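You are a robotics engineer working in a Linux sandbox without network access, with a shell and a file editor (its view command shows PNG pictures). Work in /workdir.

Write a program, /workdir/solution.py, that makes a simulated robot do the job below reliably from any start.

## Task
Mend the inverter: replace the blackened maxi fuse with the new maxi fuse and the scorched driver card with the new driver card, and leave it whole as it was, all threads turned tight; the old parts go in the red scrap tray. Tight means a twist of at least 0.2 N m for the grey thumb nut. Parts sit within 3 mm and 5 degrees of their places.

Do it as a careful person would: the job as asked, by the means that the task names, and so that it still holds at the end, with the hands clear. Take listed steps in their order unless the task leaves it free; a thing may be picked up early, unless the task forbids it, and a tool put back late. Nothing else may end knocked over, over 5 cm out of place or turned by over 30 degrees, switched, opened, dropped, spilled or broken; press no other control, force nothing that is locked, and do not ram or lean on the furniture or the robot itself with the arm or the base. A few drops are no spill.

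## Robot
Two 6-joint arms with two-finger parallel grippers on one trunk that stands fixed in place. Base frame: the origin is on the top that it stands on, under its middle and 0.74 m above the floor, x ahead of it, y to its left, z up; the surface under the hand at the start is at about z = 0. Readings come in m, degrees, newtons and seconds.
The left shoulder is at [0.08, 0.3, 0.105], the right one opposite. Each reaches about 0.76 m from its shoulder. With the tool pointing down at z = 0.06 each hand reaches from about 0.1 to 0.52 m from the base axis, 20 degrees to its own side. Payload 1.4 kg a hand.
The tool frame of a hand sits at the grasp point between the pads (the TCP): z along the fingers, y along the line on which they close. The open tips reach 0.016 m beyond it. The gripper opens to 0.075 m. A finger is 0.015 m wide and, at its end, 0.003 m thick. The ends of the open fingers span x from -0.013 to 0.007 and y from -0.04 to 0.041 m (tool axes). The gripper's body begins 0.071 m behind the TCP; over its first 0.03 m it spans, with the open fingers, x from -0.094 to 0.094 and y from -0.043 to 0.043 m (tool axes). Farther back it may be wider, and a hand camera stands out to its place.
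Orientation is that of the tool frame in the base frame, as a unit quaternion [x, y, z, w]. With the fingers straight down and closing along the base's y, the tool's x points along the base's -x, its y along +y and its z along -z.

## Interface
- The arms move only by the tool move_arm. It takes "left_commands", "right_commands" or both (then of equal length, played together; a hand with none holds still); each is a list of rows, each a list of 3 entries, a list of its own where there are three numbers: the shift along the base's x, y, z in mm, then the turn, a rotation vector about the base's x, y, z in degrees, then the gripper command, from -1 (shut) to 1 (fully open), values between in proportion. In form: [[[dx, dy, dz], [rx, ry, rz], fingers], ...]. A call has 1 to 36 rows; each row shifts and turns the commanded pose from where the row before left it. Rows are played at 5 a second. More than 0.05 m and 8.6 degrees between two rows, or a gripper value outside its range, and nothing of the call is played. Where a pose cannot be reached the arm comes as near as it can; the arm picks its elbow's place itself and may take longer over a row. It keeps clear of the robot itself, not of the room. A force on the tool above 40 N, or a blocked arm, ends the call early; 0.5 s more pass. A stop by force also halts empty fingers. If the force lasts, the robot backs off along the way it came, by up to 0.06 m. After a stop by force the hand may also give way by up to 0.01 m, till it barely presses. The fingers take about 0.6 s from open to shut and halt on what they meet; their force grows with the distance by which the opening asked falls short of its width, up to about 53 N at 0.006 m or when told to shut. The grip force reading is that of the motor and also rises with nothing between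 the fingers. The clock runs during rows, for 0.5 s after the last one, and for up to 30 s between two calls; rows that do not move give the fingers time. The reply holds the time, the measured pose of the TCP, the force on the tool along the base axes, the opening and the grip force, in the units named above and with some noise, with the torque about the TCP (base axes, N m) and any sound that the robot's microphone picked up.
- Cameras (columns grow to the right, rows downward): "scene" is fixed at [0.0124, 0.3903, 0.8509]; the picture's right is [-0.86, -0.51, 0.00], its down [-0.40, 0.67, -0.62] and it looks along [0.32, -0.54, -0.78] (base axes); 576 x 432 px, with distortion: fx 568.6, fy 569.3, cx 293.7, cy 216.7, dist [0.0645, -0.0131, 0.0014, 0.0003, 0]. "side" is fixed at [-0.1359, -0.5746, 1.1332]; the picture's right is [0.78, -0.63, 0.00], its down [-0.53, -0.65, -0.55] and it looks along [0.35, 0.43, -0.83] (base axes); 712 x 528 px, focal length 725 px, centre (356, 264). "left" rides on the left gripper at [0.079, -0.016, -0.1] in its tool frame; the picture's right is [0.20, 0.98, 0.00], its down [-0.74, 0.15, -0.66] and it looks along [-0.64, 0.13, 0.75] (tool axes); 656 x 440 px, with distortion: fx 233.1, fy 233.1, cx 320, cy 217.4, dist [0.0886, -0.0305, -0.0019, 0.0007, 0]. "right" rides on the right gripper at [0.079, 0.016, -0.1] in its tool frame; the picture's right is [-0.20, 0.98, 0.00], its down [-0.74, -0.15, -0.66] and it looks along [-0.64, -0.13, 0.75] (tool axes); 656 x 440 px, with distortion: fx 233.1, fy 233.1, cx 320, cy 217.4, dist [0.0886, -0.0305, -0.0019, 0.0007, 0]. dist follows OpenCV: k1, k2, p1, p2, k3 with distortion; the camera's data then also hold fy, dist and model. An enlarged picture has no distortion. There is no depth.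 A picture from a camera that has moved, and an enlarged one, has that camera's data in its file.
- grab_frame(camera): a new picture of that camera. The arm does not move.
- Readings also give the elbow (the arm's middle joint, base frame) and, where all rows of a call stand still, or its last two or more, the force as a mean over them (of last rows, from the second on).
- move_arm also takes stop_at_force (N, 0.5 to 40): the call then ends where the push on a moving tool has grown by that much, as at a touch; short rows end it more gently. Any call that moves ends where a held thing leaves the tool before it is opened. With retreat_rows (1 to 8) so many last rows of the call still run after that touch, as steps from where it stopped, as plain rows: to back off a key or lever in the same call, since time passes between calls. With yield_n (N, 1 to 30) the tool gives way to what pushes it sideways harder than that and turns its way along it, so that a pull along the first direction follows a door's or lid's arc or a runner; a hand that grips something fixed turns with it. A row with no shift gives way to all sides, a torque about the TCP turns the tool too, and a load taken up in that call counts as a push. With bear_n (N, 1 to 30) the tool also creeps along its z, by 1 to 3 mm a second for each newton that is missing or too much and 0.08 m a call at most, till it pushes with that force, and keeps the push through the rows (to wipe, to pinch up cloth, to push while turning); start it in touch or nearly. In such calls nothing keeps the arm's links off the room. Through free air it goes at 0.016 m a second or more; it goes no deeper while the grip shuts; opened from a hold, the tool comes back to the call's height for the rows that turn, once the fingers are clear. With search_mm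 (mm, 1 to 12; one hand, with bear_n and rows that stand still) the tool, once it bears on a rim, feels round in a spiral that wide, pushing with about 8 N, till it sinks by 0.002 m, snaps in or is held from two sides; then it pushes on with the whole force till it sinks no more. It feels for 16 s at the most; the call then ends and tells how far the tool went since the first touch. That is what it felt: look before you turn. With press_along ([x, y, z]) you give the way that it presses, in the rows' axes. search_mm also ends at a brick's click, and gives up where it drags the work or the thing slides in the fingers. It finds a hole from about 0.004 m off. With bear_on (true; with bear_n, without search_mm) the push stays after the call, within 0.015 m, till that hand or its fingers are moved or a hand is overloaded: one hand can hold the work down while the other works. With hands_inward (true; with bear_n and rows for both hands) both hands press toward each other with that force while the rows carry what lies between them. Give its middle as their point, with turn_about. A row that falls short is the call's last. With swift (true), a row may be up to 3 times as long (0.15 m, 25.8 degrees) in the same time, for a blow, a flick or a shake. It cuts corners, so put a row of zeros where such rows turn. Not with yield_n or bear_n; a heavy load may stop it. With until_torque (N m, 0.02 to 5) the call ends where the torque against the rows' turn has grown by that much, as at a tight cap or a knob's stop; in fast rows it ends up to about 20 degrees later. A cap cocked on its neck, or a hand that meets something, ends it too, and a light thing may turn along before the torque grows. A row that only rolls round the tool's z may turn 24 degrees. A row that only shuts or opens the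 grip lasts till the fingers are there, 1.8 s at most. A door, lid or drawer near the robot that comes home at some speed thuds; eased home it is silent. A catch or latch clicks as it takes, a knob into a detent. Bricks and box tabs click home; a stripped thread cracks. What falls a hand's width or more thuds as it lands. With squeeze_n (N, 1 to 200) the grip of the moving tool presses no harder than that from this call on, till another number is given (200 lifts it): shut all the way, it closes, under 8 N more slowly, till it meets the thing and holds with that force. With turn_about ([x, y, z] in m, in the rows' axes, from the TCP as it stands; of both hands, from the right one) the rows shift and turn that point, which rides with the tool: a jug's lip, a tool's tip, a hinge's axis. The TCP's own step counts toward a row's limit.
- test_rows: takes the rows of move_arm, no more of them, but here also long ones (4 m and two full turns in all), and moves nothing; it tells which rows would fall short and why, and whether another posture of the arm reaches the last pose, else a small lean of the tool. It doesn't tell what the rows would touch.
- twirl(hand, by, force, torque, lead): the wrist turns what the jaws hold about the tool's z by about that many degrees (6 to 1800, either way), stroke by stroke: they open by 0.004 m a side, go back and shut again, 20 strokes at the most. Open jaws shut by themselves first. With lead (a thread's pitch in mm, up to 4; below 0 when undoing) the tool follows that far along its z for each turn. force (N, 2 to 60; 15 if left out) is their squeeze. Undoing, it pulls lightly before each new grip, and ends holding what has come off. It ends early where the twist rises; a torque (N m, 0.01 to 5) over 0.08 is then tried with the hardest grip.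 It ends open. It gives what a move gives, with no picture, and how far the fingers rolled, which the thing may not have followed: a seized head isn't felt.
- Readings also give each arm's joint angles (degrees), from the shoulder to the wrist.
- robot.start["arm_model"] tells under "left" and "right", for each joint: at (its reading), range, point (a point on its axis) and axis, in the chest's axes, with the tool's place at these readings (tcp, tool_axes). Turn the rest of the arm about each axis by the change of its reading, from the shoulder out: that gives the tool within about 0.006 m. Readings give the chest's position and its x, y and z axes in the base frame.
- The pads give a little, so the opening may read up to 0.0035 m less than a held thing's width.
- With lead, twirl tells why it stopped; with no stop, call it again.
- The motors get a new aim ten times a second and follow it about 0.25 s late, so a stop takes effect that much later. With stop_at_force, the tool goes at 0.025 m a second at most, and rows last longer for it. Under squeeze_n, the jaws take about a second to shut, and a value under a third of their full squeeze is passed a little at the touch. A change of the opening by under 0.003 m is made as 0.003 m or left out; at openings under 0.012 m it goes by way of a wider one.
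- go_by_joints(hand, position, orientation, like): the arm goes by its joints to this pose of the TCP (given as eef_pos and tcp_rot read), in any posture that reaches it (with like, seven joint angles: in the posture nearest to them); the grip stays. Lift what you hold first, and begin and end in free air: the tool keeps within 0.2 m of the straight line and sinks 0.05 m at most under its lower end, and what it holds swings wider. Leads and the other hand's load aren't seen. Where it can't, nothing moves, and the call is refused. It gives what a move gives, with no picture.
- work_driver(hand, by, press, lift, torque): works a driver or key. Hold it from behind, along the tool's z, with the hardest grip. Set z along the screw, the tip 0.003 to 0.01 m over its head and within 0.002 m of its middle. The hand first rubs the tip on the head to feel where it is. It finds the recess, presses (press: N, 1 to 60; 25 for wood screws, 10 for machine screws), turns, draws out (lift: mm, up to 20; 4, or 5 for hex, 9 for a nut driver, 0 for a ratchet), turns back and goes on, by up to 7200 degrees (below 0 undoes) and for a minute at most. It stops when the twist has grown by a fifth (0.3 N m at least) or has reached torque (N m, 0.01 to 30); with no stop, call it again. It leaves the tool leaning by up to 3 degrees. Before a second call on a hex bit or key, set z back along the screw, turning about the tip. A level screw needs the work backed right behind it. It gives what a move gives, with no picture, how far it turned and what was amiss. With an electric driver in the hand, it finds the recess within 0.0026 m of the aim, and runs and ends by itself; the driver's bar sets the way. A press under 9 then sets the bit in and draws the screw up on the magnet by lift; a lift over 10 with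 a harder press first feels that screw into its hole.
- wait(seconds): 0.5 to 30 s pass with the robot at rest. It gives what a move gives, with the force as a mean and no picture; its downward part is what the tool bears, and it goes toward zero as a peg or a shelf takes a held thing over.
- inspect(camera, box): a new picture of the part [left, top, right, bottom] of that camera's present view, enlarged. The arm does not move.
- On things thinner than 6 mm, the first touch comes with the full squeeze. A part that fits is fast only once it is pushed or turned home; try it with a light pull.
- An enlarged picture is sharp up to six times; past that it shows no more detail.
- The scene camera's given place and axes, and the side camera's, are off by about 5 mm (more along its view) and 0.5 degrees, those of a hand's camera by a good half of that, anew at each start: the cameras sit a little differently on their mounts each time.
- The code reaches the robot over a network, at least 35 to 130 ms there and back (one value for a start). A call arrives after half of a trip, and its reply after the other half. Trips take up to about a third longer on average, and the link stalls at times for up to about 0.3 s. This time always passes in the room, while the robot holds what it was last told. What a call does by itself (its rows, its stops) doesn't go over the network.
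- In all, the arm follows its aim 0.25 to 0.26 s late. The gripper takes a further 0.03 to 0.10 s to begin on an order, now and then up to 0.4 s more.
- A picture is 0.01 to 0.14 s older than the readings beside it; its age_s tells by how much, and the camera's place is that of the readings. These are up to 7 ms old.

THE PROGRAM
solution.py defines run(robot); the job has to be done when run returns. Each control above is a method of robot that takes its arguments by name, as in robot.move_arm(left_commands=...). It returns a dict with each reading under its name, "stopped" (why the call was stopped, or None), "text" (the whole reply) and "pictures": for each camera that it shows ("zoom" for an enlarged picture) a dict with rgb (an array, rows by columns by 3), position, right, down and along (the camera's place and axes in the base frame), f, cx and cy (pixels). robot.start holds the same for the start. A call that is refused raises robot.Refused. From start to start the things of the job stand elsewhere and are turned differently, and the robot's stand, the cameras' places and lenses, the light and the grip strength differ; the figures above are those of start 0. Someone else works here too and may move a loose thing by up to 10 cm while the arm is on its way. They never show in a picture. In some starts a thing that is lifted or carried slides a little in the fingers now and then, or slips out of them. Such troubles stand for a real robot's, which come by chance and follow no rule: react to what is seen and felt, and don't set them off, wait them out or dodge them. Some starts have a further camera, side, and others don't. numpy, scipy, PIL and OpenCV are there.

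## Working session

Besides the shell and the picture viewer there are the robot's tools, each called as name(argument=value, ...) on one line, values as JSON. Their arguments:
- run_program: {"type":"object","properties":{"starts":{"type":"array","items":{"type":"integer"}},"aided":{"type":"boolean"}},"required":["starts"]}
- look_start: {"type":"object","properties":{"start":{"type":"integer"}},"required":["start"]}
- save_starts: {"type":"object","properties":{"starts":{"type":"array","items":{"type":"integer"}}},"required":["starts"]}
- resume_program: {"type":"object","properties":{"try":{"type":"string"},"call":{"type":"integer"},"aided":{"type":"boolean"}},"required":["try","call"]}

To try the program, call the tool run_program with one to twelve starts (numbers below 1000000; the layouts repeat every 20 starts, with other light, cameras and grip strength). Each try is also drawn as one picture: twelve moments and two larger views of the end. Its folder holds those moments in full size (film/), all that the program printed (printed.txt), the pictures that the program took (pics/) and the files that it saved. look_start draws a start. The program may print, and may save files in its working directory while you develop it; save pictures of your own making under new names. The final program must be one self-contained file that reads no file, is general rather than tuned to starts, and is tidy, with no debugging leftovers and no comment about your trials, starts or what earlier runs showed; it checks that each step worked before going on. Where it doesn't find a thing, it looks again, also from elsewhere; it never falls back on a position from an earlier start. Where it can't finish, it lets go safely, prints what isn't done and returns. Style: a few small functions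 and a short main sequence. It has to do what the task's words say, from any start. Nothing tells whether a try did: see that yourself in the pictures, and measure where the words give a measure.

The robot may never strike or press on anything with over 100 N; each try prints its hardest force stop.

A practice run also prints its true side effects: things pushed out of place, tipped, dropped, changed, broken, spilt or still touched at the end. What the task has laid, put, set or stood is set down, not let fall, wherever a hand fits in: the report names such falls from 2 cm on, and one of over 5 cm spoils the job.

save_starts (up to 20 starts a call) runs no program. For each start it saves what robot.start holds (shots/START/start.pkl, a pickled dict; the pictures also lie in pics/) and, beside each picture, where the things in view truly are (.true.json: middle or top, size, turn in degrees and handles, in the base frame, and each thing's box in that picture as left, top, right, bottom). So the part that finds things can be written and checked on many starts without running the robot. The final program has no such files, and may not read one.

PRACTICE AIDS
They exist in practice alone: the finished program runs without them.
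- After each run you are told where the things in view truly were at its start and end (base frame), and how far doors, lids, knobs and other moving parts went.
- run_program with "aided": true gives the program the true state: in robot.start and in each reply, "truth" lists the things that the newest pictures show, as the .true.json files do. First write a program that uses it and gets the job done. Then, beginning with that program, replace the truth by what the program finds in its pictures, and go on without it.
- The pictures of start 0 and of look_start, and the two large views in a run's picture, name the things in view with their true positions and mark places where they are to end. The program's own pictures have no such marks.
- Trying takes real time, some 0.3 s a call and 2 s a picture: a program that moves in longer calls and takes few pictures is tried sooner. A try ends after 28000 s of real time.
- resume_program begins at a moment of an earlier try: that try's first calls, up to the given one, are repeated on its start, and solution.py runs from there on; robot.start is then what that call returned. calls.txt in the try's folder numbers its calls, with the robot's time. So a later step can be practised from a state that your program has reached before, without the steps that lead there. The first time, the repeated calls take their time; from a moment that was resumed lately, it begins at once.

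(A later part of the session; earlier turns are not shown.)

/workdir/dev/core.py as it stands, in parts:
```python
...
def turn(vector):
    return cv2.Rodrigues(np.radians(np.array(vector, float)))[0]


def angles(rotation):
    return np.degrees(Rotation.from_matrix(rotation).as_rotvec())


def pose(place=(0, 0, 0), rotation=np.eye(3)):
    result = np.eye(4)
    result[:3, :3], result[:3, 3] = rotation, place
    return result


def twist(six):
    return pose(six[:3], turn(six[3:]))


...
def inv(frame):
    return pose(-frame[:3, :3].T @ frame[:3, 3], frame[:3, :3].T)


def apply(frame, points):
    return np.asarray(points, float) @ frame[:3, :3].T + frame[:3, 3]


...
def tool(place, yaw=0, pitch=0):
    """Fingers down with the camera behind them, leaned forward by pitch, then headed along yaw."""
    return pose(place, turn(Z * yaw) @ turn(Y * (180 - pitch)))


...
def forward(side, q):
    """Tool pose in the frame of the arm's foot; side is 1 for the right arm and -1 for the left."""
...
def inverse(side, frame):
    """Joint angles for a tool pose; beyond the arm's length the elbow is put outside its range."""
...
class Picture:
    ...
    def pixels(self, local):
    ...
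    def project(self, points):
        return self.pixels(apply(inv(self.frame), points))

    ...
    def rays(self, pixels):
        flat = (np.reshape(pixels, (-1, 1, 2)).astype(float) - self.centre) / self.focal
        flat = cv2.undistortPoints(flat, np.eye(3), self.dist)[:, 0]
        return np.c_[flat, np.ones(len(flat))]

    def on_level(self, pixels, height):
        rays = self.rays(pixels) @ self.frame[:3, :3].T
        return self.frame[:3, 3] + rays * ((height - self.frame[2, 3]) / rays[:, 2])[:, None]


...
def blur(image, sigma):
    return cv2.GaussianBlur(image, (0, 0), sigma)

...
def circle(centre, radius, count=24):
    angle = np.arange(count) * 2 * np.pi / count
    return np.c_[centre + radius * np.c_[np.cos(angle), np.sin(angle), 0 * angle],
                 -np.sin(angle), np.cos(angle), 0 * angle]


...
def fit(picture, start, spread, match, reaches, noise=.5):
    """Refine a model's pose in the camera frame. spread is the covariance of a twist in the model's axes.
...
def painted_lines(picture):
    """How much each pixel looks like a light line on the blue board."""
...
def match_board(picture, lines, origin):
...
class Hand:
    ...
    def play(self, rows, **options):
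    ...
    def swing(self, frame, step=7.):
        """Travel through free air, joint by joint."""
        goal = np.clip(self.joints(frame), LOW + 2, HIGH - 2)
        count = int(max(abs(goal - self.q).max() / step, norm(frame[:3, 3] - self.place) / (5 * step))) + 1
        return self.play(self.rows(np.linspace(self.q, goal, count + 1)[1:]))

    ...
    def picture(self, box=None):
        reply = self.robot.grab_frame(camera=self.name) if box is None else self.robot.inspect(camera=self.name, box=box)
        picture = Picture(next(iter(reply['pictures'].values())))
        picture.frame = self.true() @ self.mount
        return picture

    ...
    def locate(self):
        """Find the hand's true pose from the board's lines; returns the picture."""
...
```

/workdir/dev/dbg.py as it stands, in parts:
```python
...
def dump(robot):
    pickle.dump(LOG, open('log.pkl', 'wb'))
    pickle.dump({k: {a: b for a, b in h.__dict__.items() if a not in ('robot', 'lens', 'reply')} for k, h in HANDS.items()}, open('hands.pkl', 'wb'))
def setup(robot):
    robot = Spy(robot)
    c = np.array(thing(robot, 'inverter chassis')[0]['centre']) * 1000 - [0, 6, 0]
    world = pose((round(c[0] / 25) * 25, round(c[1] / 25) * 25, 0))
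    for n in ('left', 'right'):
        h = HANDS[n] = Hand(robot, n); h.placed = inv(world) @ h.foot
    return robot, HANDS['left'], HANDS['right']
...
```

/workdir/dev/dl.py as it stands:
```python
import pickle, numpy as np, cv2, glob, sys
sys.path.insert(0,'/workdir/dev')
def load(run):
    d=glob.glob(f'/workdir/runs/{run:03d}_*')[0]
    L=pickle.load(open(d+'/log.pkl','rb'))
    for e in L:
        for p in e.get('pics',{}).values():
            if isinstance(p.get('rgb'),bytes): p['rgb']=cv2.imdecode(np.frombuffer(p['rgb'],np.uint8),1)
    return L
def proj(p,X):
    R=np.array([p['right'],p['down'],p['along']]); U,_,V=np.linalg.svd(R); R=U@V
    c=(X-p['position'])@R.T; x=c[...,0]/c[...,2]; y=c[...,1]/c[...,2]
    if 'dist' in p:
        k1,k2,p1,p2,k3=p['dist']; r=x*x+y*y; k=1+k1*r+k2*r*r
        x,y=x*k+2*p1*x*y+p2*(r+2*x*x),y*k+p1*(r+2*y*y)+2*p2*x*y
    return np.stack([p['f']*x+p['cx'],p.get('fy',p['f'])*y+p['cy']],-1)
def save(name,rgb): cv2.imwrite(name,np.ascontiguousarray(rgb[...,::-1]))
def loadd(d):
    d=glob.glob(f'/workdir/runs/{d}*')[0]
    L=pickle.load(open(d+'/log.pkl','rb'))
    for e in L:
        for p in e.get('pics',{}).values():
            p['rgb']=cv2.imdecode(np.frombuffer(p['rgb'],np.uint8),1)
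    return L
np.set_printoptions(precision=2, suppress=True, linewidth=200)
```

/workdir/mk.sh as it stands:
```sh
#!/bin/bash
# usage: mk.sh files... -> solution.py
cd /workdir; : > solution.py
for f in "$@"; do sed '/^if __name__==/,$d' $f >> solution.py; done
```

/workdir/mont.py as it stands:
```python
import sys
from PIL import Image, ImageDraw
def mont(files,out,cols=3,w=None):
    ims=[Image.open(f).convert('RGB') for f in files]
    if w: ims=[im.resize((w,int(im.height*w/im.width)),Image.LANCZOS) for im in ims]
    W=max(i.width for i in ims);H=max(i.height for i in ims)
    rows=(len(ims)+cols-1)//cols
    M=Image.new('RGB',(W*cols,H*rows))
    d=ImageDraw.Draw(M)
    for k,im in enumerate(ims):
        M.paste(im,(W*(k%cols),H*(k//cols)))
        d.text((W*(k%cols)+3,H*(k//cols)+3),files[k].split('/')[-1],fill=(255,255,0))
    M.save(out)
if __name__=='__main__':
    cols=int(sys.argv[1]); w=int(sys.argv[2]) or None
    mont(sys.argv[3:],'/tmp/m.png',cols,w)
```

```bash
cd /workdir; cat > dev/e4.py <<'E'
def run(robot):
    robot,L,R=setup(robot); h=L
    try:
        h.locate(); h.swing(tool((20,150,110),-45,0)); h.locate()
        c=h.q+h.lead
        def to(c2,still=2):
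            nonlocal c
            a,b=forward(-1,c),forward(-1,c2); c=c2
            h.aim=c
            h.play([[(b[:3,3]-a[:3,3]).tolist(),angles(b[:3,:3]@a[:3,:3].T).tolist(),1]]+[[[0,0,0],[0,0,0],1]]*still)
        c0=c.copy()
        for j in range(6):
            u=np.eye(6)[j]; to(c0-3*u); to(c0-1.6*u); to(c0+1.6*u,5)
            for a in list(np.arange(1.6,-1.7,-.4))+list(np.arange(-1.2,1.7,.4)):
                to(c0+a*u); robot.tag='j%d %.1f'%(j,a); h.picture([240,30,416,148]); robot.tag=''
            to(c0)
        # creep
        robot.tag='creep'
        for d in ([1,1,1,1,1,1],[-1,-1,-1,-1,-1,-1]):
            to(c0+3*np.array(d),0); to(c0,0)
            for k in range(5): h.play([[[0,0,0],[0,0,0],1]])
    finally: dump(robot)
E
./mk.sh dev/core.py dev/dbg.py dev/e4.py
cat > /tmp/a.py <<'E'
import sys; sys.path.insert(0,'/workdir/dev')
from dl import *; from core import *
L=loadd('006'); foot=pose((60,300,105)); cur=None
def Q(e): return inverse(-1,inv(foot)@pose(np.array(e['left_eef_pos'])*1000,Rotation.from_quat(e['left_tcp_rot']).as_matrix()))
rows={}
for i,e in enumerate(L):
    if e['tag'].startswith('j'):
        j=int(e['tag'][1]); a=float(e['tag'].split()[1]); rows.setdefault(j,[]).append((a,e['hands']['left'],e['pics']['zoom']))
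for j,R in rows.items():
    a0,h0,p0=R[0]; P0=Picture(p0); P0.frame=h0['true']@h0['mount']
    g0=cv2.cvtColor(p0['rgb'],cv2.COLOR_RGB2GRAY); pts=cv2.goodFeaturesToTrack(g0,60,0.03,10)
    W=P0.on_level(pts[:,0],8); out=[]
    q0=h0['q']; T0=h0['true']@inv(forward(-1,q0))
    def pr(q):
        P0.frame=T0@forward(-1,q)@h0['mount']; return P0.project(W)
    for a,hh,p in R:
        guess=pr(hh['q']).astype(np.float32)[:,None]
        n,st,_=cv2.calcOpticalFlowPyrLK(g0,cv2.cvtColor(p['rgb'],cv2.COLOR_RGB2GRAY),pts,guess.copy(),flags=cv2.OPTFLOW_USE_INITIAL_FLOW,winSize=(25,25),maxLevel=2)
        ok=st[:,0]>0; u=np.eye(6)[j]; d=hh['q'][j]-q0[j]; base=pr(q0+u*d); s=(pr(q0+u*(d+.1))-base)/.1
        est=d+np.median(((n[:,0]-base)*s).sum(1)[ok]/(s*s).sum(1)[ok]); out.append((a-a0,d,est))
    o=np.array(out); print('j',j); print(' motor',o[:,1]); print(' link ',o[:,2])
print(' cmd  ',o[:,0])
for e in L:
    if e['tag']=='creep': print(e['time'],Q(e))
E
```

```text
(no output)
```

run_program(starts=[4], aided=true)

```text
start 4: the program crashed; ended at 160 s after 232 calls; force stops 0; side effects: none; picture: runs/006_start4/film.png
truly, at the start (base frame, m): inverter guard middle [0.325, 0.1, 0.069], turned -90.0 degrees; inverter cover middle [0.325, 0.1, 0.067], turned -90.0 degrees; new maxi fuse middle [0.151, -0.108, 0.005], turned -124.0 degrees; new driver card middle [0.128, -0.208, 0.004], turned 93.0 degrees; grey thumb nut middle [0.274, 0.186, 0.088], turned -90.0 degrees; grey thumb nut middle [0.376, 0.186, 0.088], turned -90.0 degrees; grey thumb nut middle [0.273, 0.014, 0.088], turned -90.0 degrees; grey thumb nut middle [0.376, 0.014, 0.088], turned -90.0 degrees; inv scrap top [0.349, -0.088, 0.012], turned -126.0 degrees;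 inverter chassis middle [0.325, 0.106, 0.048], turned -90.0 degrees; repair kit board middle [0.375, 0.1, 0.011], turned -90.0 degrees; red scrap tray middle [0.349, -0.088, 0.021], turned -126.0 degrees; inverter leaflet middle [0.643, 0.1, 0.133], turned -90.0 degrees
truly, at the end (base frame, m): inverter guard middle [0.325, 0.1, 0.069], turned -90.0 degrees; inverter cover middle [0.325, 0.1, 0.067], turned -90.0 degrees; new maxi fuse middle [0.151, -0.108, 0.005], turned -124.0 degrees; new driver card middle [0.128, -0.208, 0.004], turned 93.0 degrees; grey thumb nut middle [0.274, 0.186, 0.088], turned -90.0 degrees; grey thumb nut middle [0.376, 0.186, 0.088], turned -90.0 degrees; grey thumb nut middle [0.273, 0.014, 0.088], turned -90.0 degrees; grey thumb nut middle [0.376, 0.014, 0.088], turned -90.0 degrees; inv scrap top [0.349, -0.088, 0.012], turned -126.0 degrees; inverter chassis middle [0.325, 0.106, 0.048], turned -90.0 degrees; repair kit board middle [0.375, 0.1, 0.011], turned -90.0 degrees; red scrap tray middle [0.349, -0.088, 0.021], turned -126.0 degrees; inverter leaflet middle [0.643, 0.1, 0.133], turned -90.0 degrees
Traceback (most recent call last):
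  File "solution.py", line 467, in run
    to(c0+3*np.array(d),0); to(c0,0)
    ~~^^^^^^^^^^^^^^^^^^^^
  File "solution.py", line 457, in to
    h.play([[(b[:3,3]-a[:3,3]).tolist(),angles(b[:3,:3]@a[:3,:3].T).tolist(),1]]+[[[0,0,0],[0,0,0],1]]*still)
    ~~~~~~^^^^^^^^^^^^^^^^^^^^^^^^^^^^^^^^^^^^^^^^^^^^^^^^^^^^^^^^^^^^^^^^^^^^^^^^^^^^^^^^^^^^^^^^^^^^^^^^^^^
  File "solution.py", line 323, in play
    self.read(self.robot.move_arm(**{self.name + '_commands': rows[first:first + 36]}, **options))
              ~~~~~~~~~~~~~~~~~~~^^^^^^^^^^^^^^^^^^^^^^^^^^^^^^^^^^^^^^^^^^^^^^^^^^^^^^^^^^^^^^^^
  File "solution.py", line 420, in call
    r = getattr(s._r, name)(**kw); s.n += 1
Refused: row 1 steps farther than a row can; nothing moved
```

```bash
cd /workdir; python3 /tmp/a.py
```

```text
j 0
 motor [ 0.   -0.16 -0.32 -0.39 -0.69 -1.12 -1.47 -1.95 -2.18 -2.14 -2.02 -1.88 -1.64 -1.33 -0.88 -0.46  0.03]
 link  [-0.    0.02 -0.05 -0.61 -0.8  -1.88 -1.46 -1.53 -4.98 -1.82 -1.77 -1.85 -1.7  -1.25 -0.89 -1.12 -0.12]
j 1
 motor [ 0.    0.01  0.   -0.07 -0.01 -0.08 -0.41 -1.23 -1.25 -1.22 -1.23 -1.24 -1.13 -1.13 -0.97 -0.67 -0.09]
 link  [ 0.   -2.34 -0.52 -0.34 -4.17 -3.84  0.82 -1.18 -1.15 -1.23 -1.12 -1.13 -4.72 -1.08 -1.11 -1.94 -0.08]
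j 2
 motor [ 0.   -0.01  0.02 -0.08 -0.08 -0.65 -0.98 -1.44 -1.78 -1.76 -1.73 -1.78 -1.77 -1.33 -0.98 -0.61 -0.03]
 link  [-0.    0.31 -0.14 -0.19 -0.04 -0.74 -0.91  0.15 -2.14 -1.71 -1.72 -1.72 -1.64 -1.5  -1.01 -1.09 -0.44]
j 3
 motor [ 0.   -0.18 -0.16 -0.4  -0.51 -0.86 -1.35 -1.62 -2.21 -2.3  -2.26 -2.05 -1.79 -0.86 -0.65 -0.4  -0.33]
 link  [-0.   -0.15 -0.29 -0.38  1.04 -1.27 -0.38 -4.56 -2.35 -2.49 -4.63 -2.81 -2.35 -4.53 -4.49 -2.03 -1.68]
j 4
 motor [ 0.   -0.   -0.01 -0.13 -0.14 -0.29 -0.74 -1.08 -1.8  -1.68 -1.68 -1.45 -1.57 -1.11 -0.76 -0.3   0.04]
 link  [ 0.   -0.17 -0.21  0.   -0.18 -0.11 -0.42 -0.89 -1.47 -1.25 -1.5  -1.45 -1.41 -1.06 -0.78 -0.42  0.43]
j 5
 motor [ 0.   -0.01  0.   -0.09 -0.63 -0.62 -0.99 -1.41 -1.91 -1.88 -1.83 -1.95 -1.68 -1.59 -1.11 -0.69 -0.26]
 link  [-0.    0.21  0.78  0.21 -0.39  0.95  0.08 -0.8   6.64 -1.68  6.35 -0.49 -2.16 10.24 -0.05 -0.33 -0.13]
 cmd   [ 0.  -0.4 -0.8 -1.2 -1.6 -2.  -2.4 -2.8 -3.2 -2.8 -2.4 -2.  -1.6 -1.2 -0.8 -0.4  0. ]
```

```bash
cd /workdir; d=runs/006_start4; python3 mont.py 3 500 $(ls $d/pics/*zoom.png | sed -n '1p;9p;90p')
```

```text
(no output)
```

View /tmp/m.png

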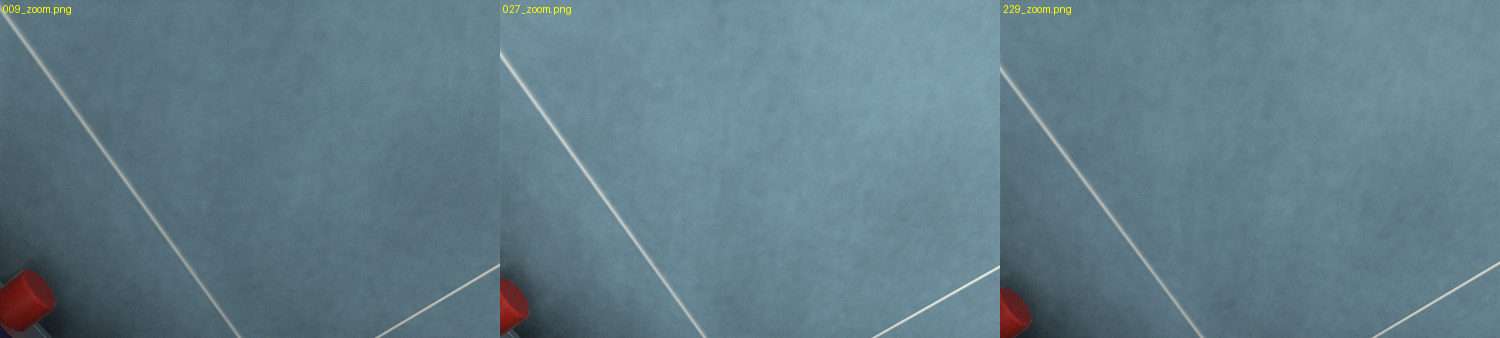

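```bash
cd /workdir; cat > /tmp/a.py <<'E'
import sys; sys.path.insert(0,'/workdir/dev')
from dl import *; from core import *
L=loadd('006'); foot=pose((60,300,105)); cur=None
rows={}
for i,e in enumerate(L):
    if e['tag'].startswith('j'):
        j=int(e['tag'][1]); a=float(e['tag'].split()[1]); rows.setdefault(j,[]).append((a,e['hands']['left'],e['pics']['zoom']))
for j,R in rows.items():
    a0,h0,p0=R[0]; q0=h0['q']; T0=h0['true']@inv(forward(-1,q0)); out=[]; W=None
    for a,hh,p in R:
        P=Picture(p); u=np.eye(6)[j]; d=hh['q'][j]-q0[j]
        P.frame=T0@forward(-1,q0+u*d)@h0['mount']; m=match_board(P,painted_lines(P),np.eye(4))
        if W is None:
            ch,_,n=fit(P,inv(P.frame),np.diag([1,1,1,.3,.3,.3])**2,m,(12,6,4)); T0=inv(twist(ch))@T0; W=1; P.frame=T0@forward(-1,q0)@h0['mount']
        pts,f,n=m(inv(P.frame),14); r=((P.project(pts)-f)*n).sum(1)
        P.frame=T0@forward(-1,q0+u*(d+.1))@h0['mount']; s=(((P.project(pts)-f)*n).sum(1)-r)/.1
        w=np.ones(len(r))
        for it in range(5): x=-(w*r*s).sum()/(w*s*s).sum(); w=1/(1+((r+x*s)/2)**2)
        out.append((a-a0,d,d+x,np.sqrt((s*s).mean())))
    o=np.array(out); print('j',j,o[0,3]); print(' motor',o[:,1]); print(' link ',o[:,2])
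print(' cmd  ',o[:,0])
E
python3 /tmp/a.py
```

```text
j 0 17.54148673853837
 motor [ 0.   -0.16 -0.32 -0.39 -0.69 -1.12 -1.47 -1.95 -2.18 -2.14 -2.02 -1.88 -1.64 -1.33 -0.88 -0.46  0.03]
 link  [ 0.   -0.06 -0.06 -0.08 -0.29 -0.71 -1.04 -1.54 -1.79 -1.8  -1.81 -1.81 -1.63 -1.35 -0.93 -0.54 -0.05]
j 1 11.16432950795419
 motor [ 0.    0.01  0.   -0.07 -0.01 -0.08 -0.41 -1.23 -1.25 -1.22 -1.23 -1.24 -1.13 -1.13 -0.97 -0.67 -0.09]
 link  [-0.    0.    0.    0.01  0.    0.   -0.33 -1.13 -1.13 -1.14 -1.14 -1.13 -1.1  -1.07 -0.89 -0.61  0.14]
j 2 17.76196744049933
 motor [ 0.   -0.01  0.02 -0.08 -0.08 -0.65 -0.98 -1.44 -1.78 -1.76 -1.73 -1.78 -1.77 -1.33 -0.98 -0.61 -0.03]
 link  [ 0.    0.01  0.   -0.01 -0.05 -0.69 -0.89 -1.42 -1.72 -1.75 -1.76 -1.76 -1.68 -1.44 -0.97 -0.57  0.13]
j 3 9.745930906180483
 motor [ 0.   -0.18 -0.16 -0.4  -0.51 -0.86 -1.35 -1.62 -2.21 -2.3  -2.26 -2.05 -1.79 -0.86 -0.65 -0.4  -0.33]
 link  [-0.   -0.19 -0.36 -0.49 -0.66 -1.08 -1.54 -1.85 -2.46 -2.67 -2.69 -2.19 -2.33 -1.4  -1.15 -0.89 -0.81]
j 4 17.59580949831736
 motor [ 0.   -0.   -0.01 -0.13 -0.14 -0.29 -0.74 -1.08 -1.8  -1.68 -1.68 -1.45 -1.57 -1.11 -0.76 -0.3   0.04]
 link  [-0.   -0.   -0.01 -0.02 -0.03 -0.19 -0.55 -0.91 -1.55 -1.56 -1.58 -1.57 -1.58 -1.24 -0.82 -0.41 -0.05]
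j 5 5.914337811564151
 motor [ 0.   -0.01  0.   -0.09 -0.63 -0.62 -0.99 -1.41 -1.91 -1.88 -1.83 -1.95 -1.68 -1.59 -1.11 -0.69 -0.26]
 link  [-0.    0.    0.01  0.01 -0.48 -0.47 -0.82 -1.15 -1.62 -1.61 -1.59 -1.58 -1.35 -1.31 -0.84 -0.44  0.03]
 cmd   [ 0.  -0.4 -0.8 -1.2 -1.6 -2.  -2.4 -2.8 -3.2 -2.8 -2.4 -2.  -1.6 -1.2 -0.8 -0.4  0. ]
```

```bash
cd /workdir; cat > /tmp/a.py <<'E'
import sys; sys.path.insert(0,'/workdir/dev')
from dl import *; from core import *
def tips(P,mount,w):
    out=[]
    v=blur(P.rgb,.8).max(2)
    for s in (-1,1):
        g=P.pixels(apply(inv(mount),[5,s*(w/2+1),16])).astype(int); r=45 if w>20 else 28
        x0,y0=max(g[0]-r,0),max(g[1]-45,0); pa=v[y0:g[1]+45,x0:g[0]+r]
        m=pa<(np.percentile(pa,4)+np.median(pa[:10]))/2
        n,lab,st,_=cv2.connectedComponentsWithStats(m.astype(np.uint8)); m=lab==1+st[1:,4].argmax()
        ys,xs=np.nonzero(m); k=np.argsort(ys,kind='stable')[:150]; k=ys<=ys[k].max()
        wts=np.clip(150-np.cumsum(m.sum(1))+m.sum(1),0,m.sum(1))/np.maximum(m.sum(1),1)
        out.append([np.average(xs,weights=wts[ys])+x0,np.average(ys,weights=wts[ys])+y0])
    return np.array(out)
if __name__=='__main__':
  ims=[]
  for d in ('005_start12','005_start5','005_start4'):
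    for h in ('left','right'):
        obs=[]
        for e in loadd(d):
            if e['tag']=='tips' and e['kw']['camera']==h:
                P=Picture(e['pics']['zoom']); hh=e['hands'][h]; t=tips(P,hh['mount'],hh['width']); obs.append((hh['width'],P.rays(t)))
                if hh['width']>70:
                    im=e['pics']['zoom']['rgb'].copy()
                    for q in t: cv2.circle(im,tuple(q.astype(int)),1,(255,0,0),-1)
                    ims.append(im[:300])
        from scipy.optimize import least_squares
        m=hh['mount']
        def f(v):
            R=turn([v[6],0,v[7]])@m[:3,:3]; r=[]
            for w,ry in obs:
                for k,s in enumerate((-1,1)):
                    c=(v[3*k:3*k+3]+[0,s*w/2,0])@R; r+=list((c[:2]/c[2]-ry[k,:2])*140)
            return r
        s=least_squares(f,[-74,16*h_ if (h_:=(1 if h=='left' else -1)) else 0,116]*2+[0,0]); print(d,h,[round(o[0],1) for o in obs],s.x[:3],s.x[3:6],'diff',s.x[3:6]-s.x[:3],'rot',s.x[6:],abs(s.fun).max().round(2),'mount',m[:3,3])
  save('/tmp/m.png',np.vstack([np.hstack(ims[::2]),np.hstack(ims[1::2])]))
E
python3 /tmp/a.py
```

```text
005_start12 left [75.0, 40.1, 10.1] [-71.89  12.51 110.03] [-72.54  15.66 111.03] diff [-0.65  3.15  1.  ] rot [0.44 0.15] 0.03 mount [  78.31  -17.15 -100.83]
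005_start12 right [75.0, 40.1, 10.1] [-28.72 -49.24  44.52] [-47.11 -84.44  77.34] diff [-18.39 -35.2   32.83] rot [32.11 18.17] 3.22 mount [ 78.81  16.87 -99.7 ]
005_start5 left [75.0, 40.0, 9.9] [-67.06  14.92 111.05] [-66.92  18.1  110.91] diff [ 0.13  3.19 -0.14] rot [-0.53 -0.31] 0.03 mount [  78.66  -15.   -101.11]
005_start5 right [75.0, 40.0, 9.9] [-26.14 -46.62  38.94] [-45.04 -86.7   72.46] diff [-18.9  -40.08  33.53] rot [34.44 19.9 ] 4.6 mount [ 78.67  15.8  -99.95]
005_start4 left [75.0, 40.0, 10.0] [-72.88  19.21 117.5 ] [-71.66  21.71 115.3 ] diff [ 1.22  2.5  -2.2 ] rot [-1.1  -0.51] 0.08 mount [  79.27  -15.41 -101.62]
005_start4 right [75.0, 40.0, 10.0] [-77.65   4.12 120.24] [-71.85   6.35 112.58] diff [ 5.8   2.23 -7.67] rot [-7.41 -6.57] 0.96 mount [ 78.56  15.89 -99.72]
```

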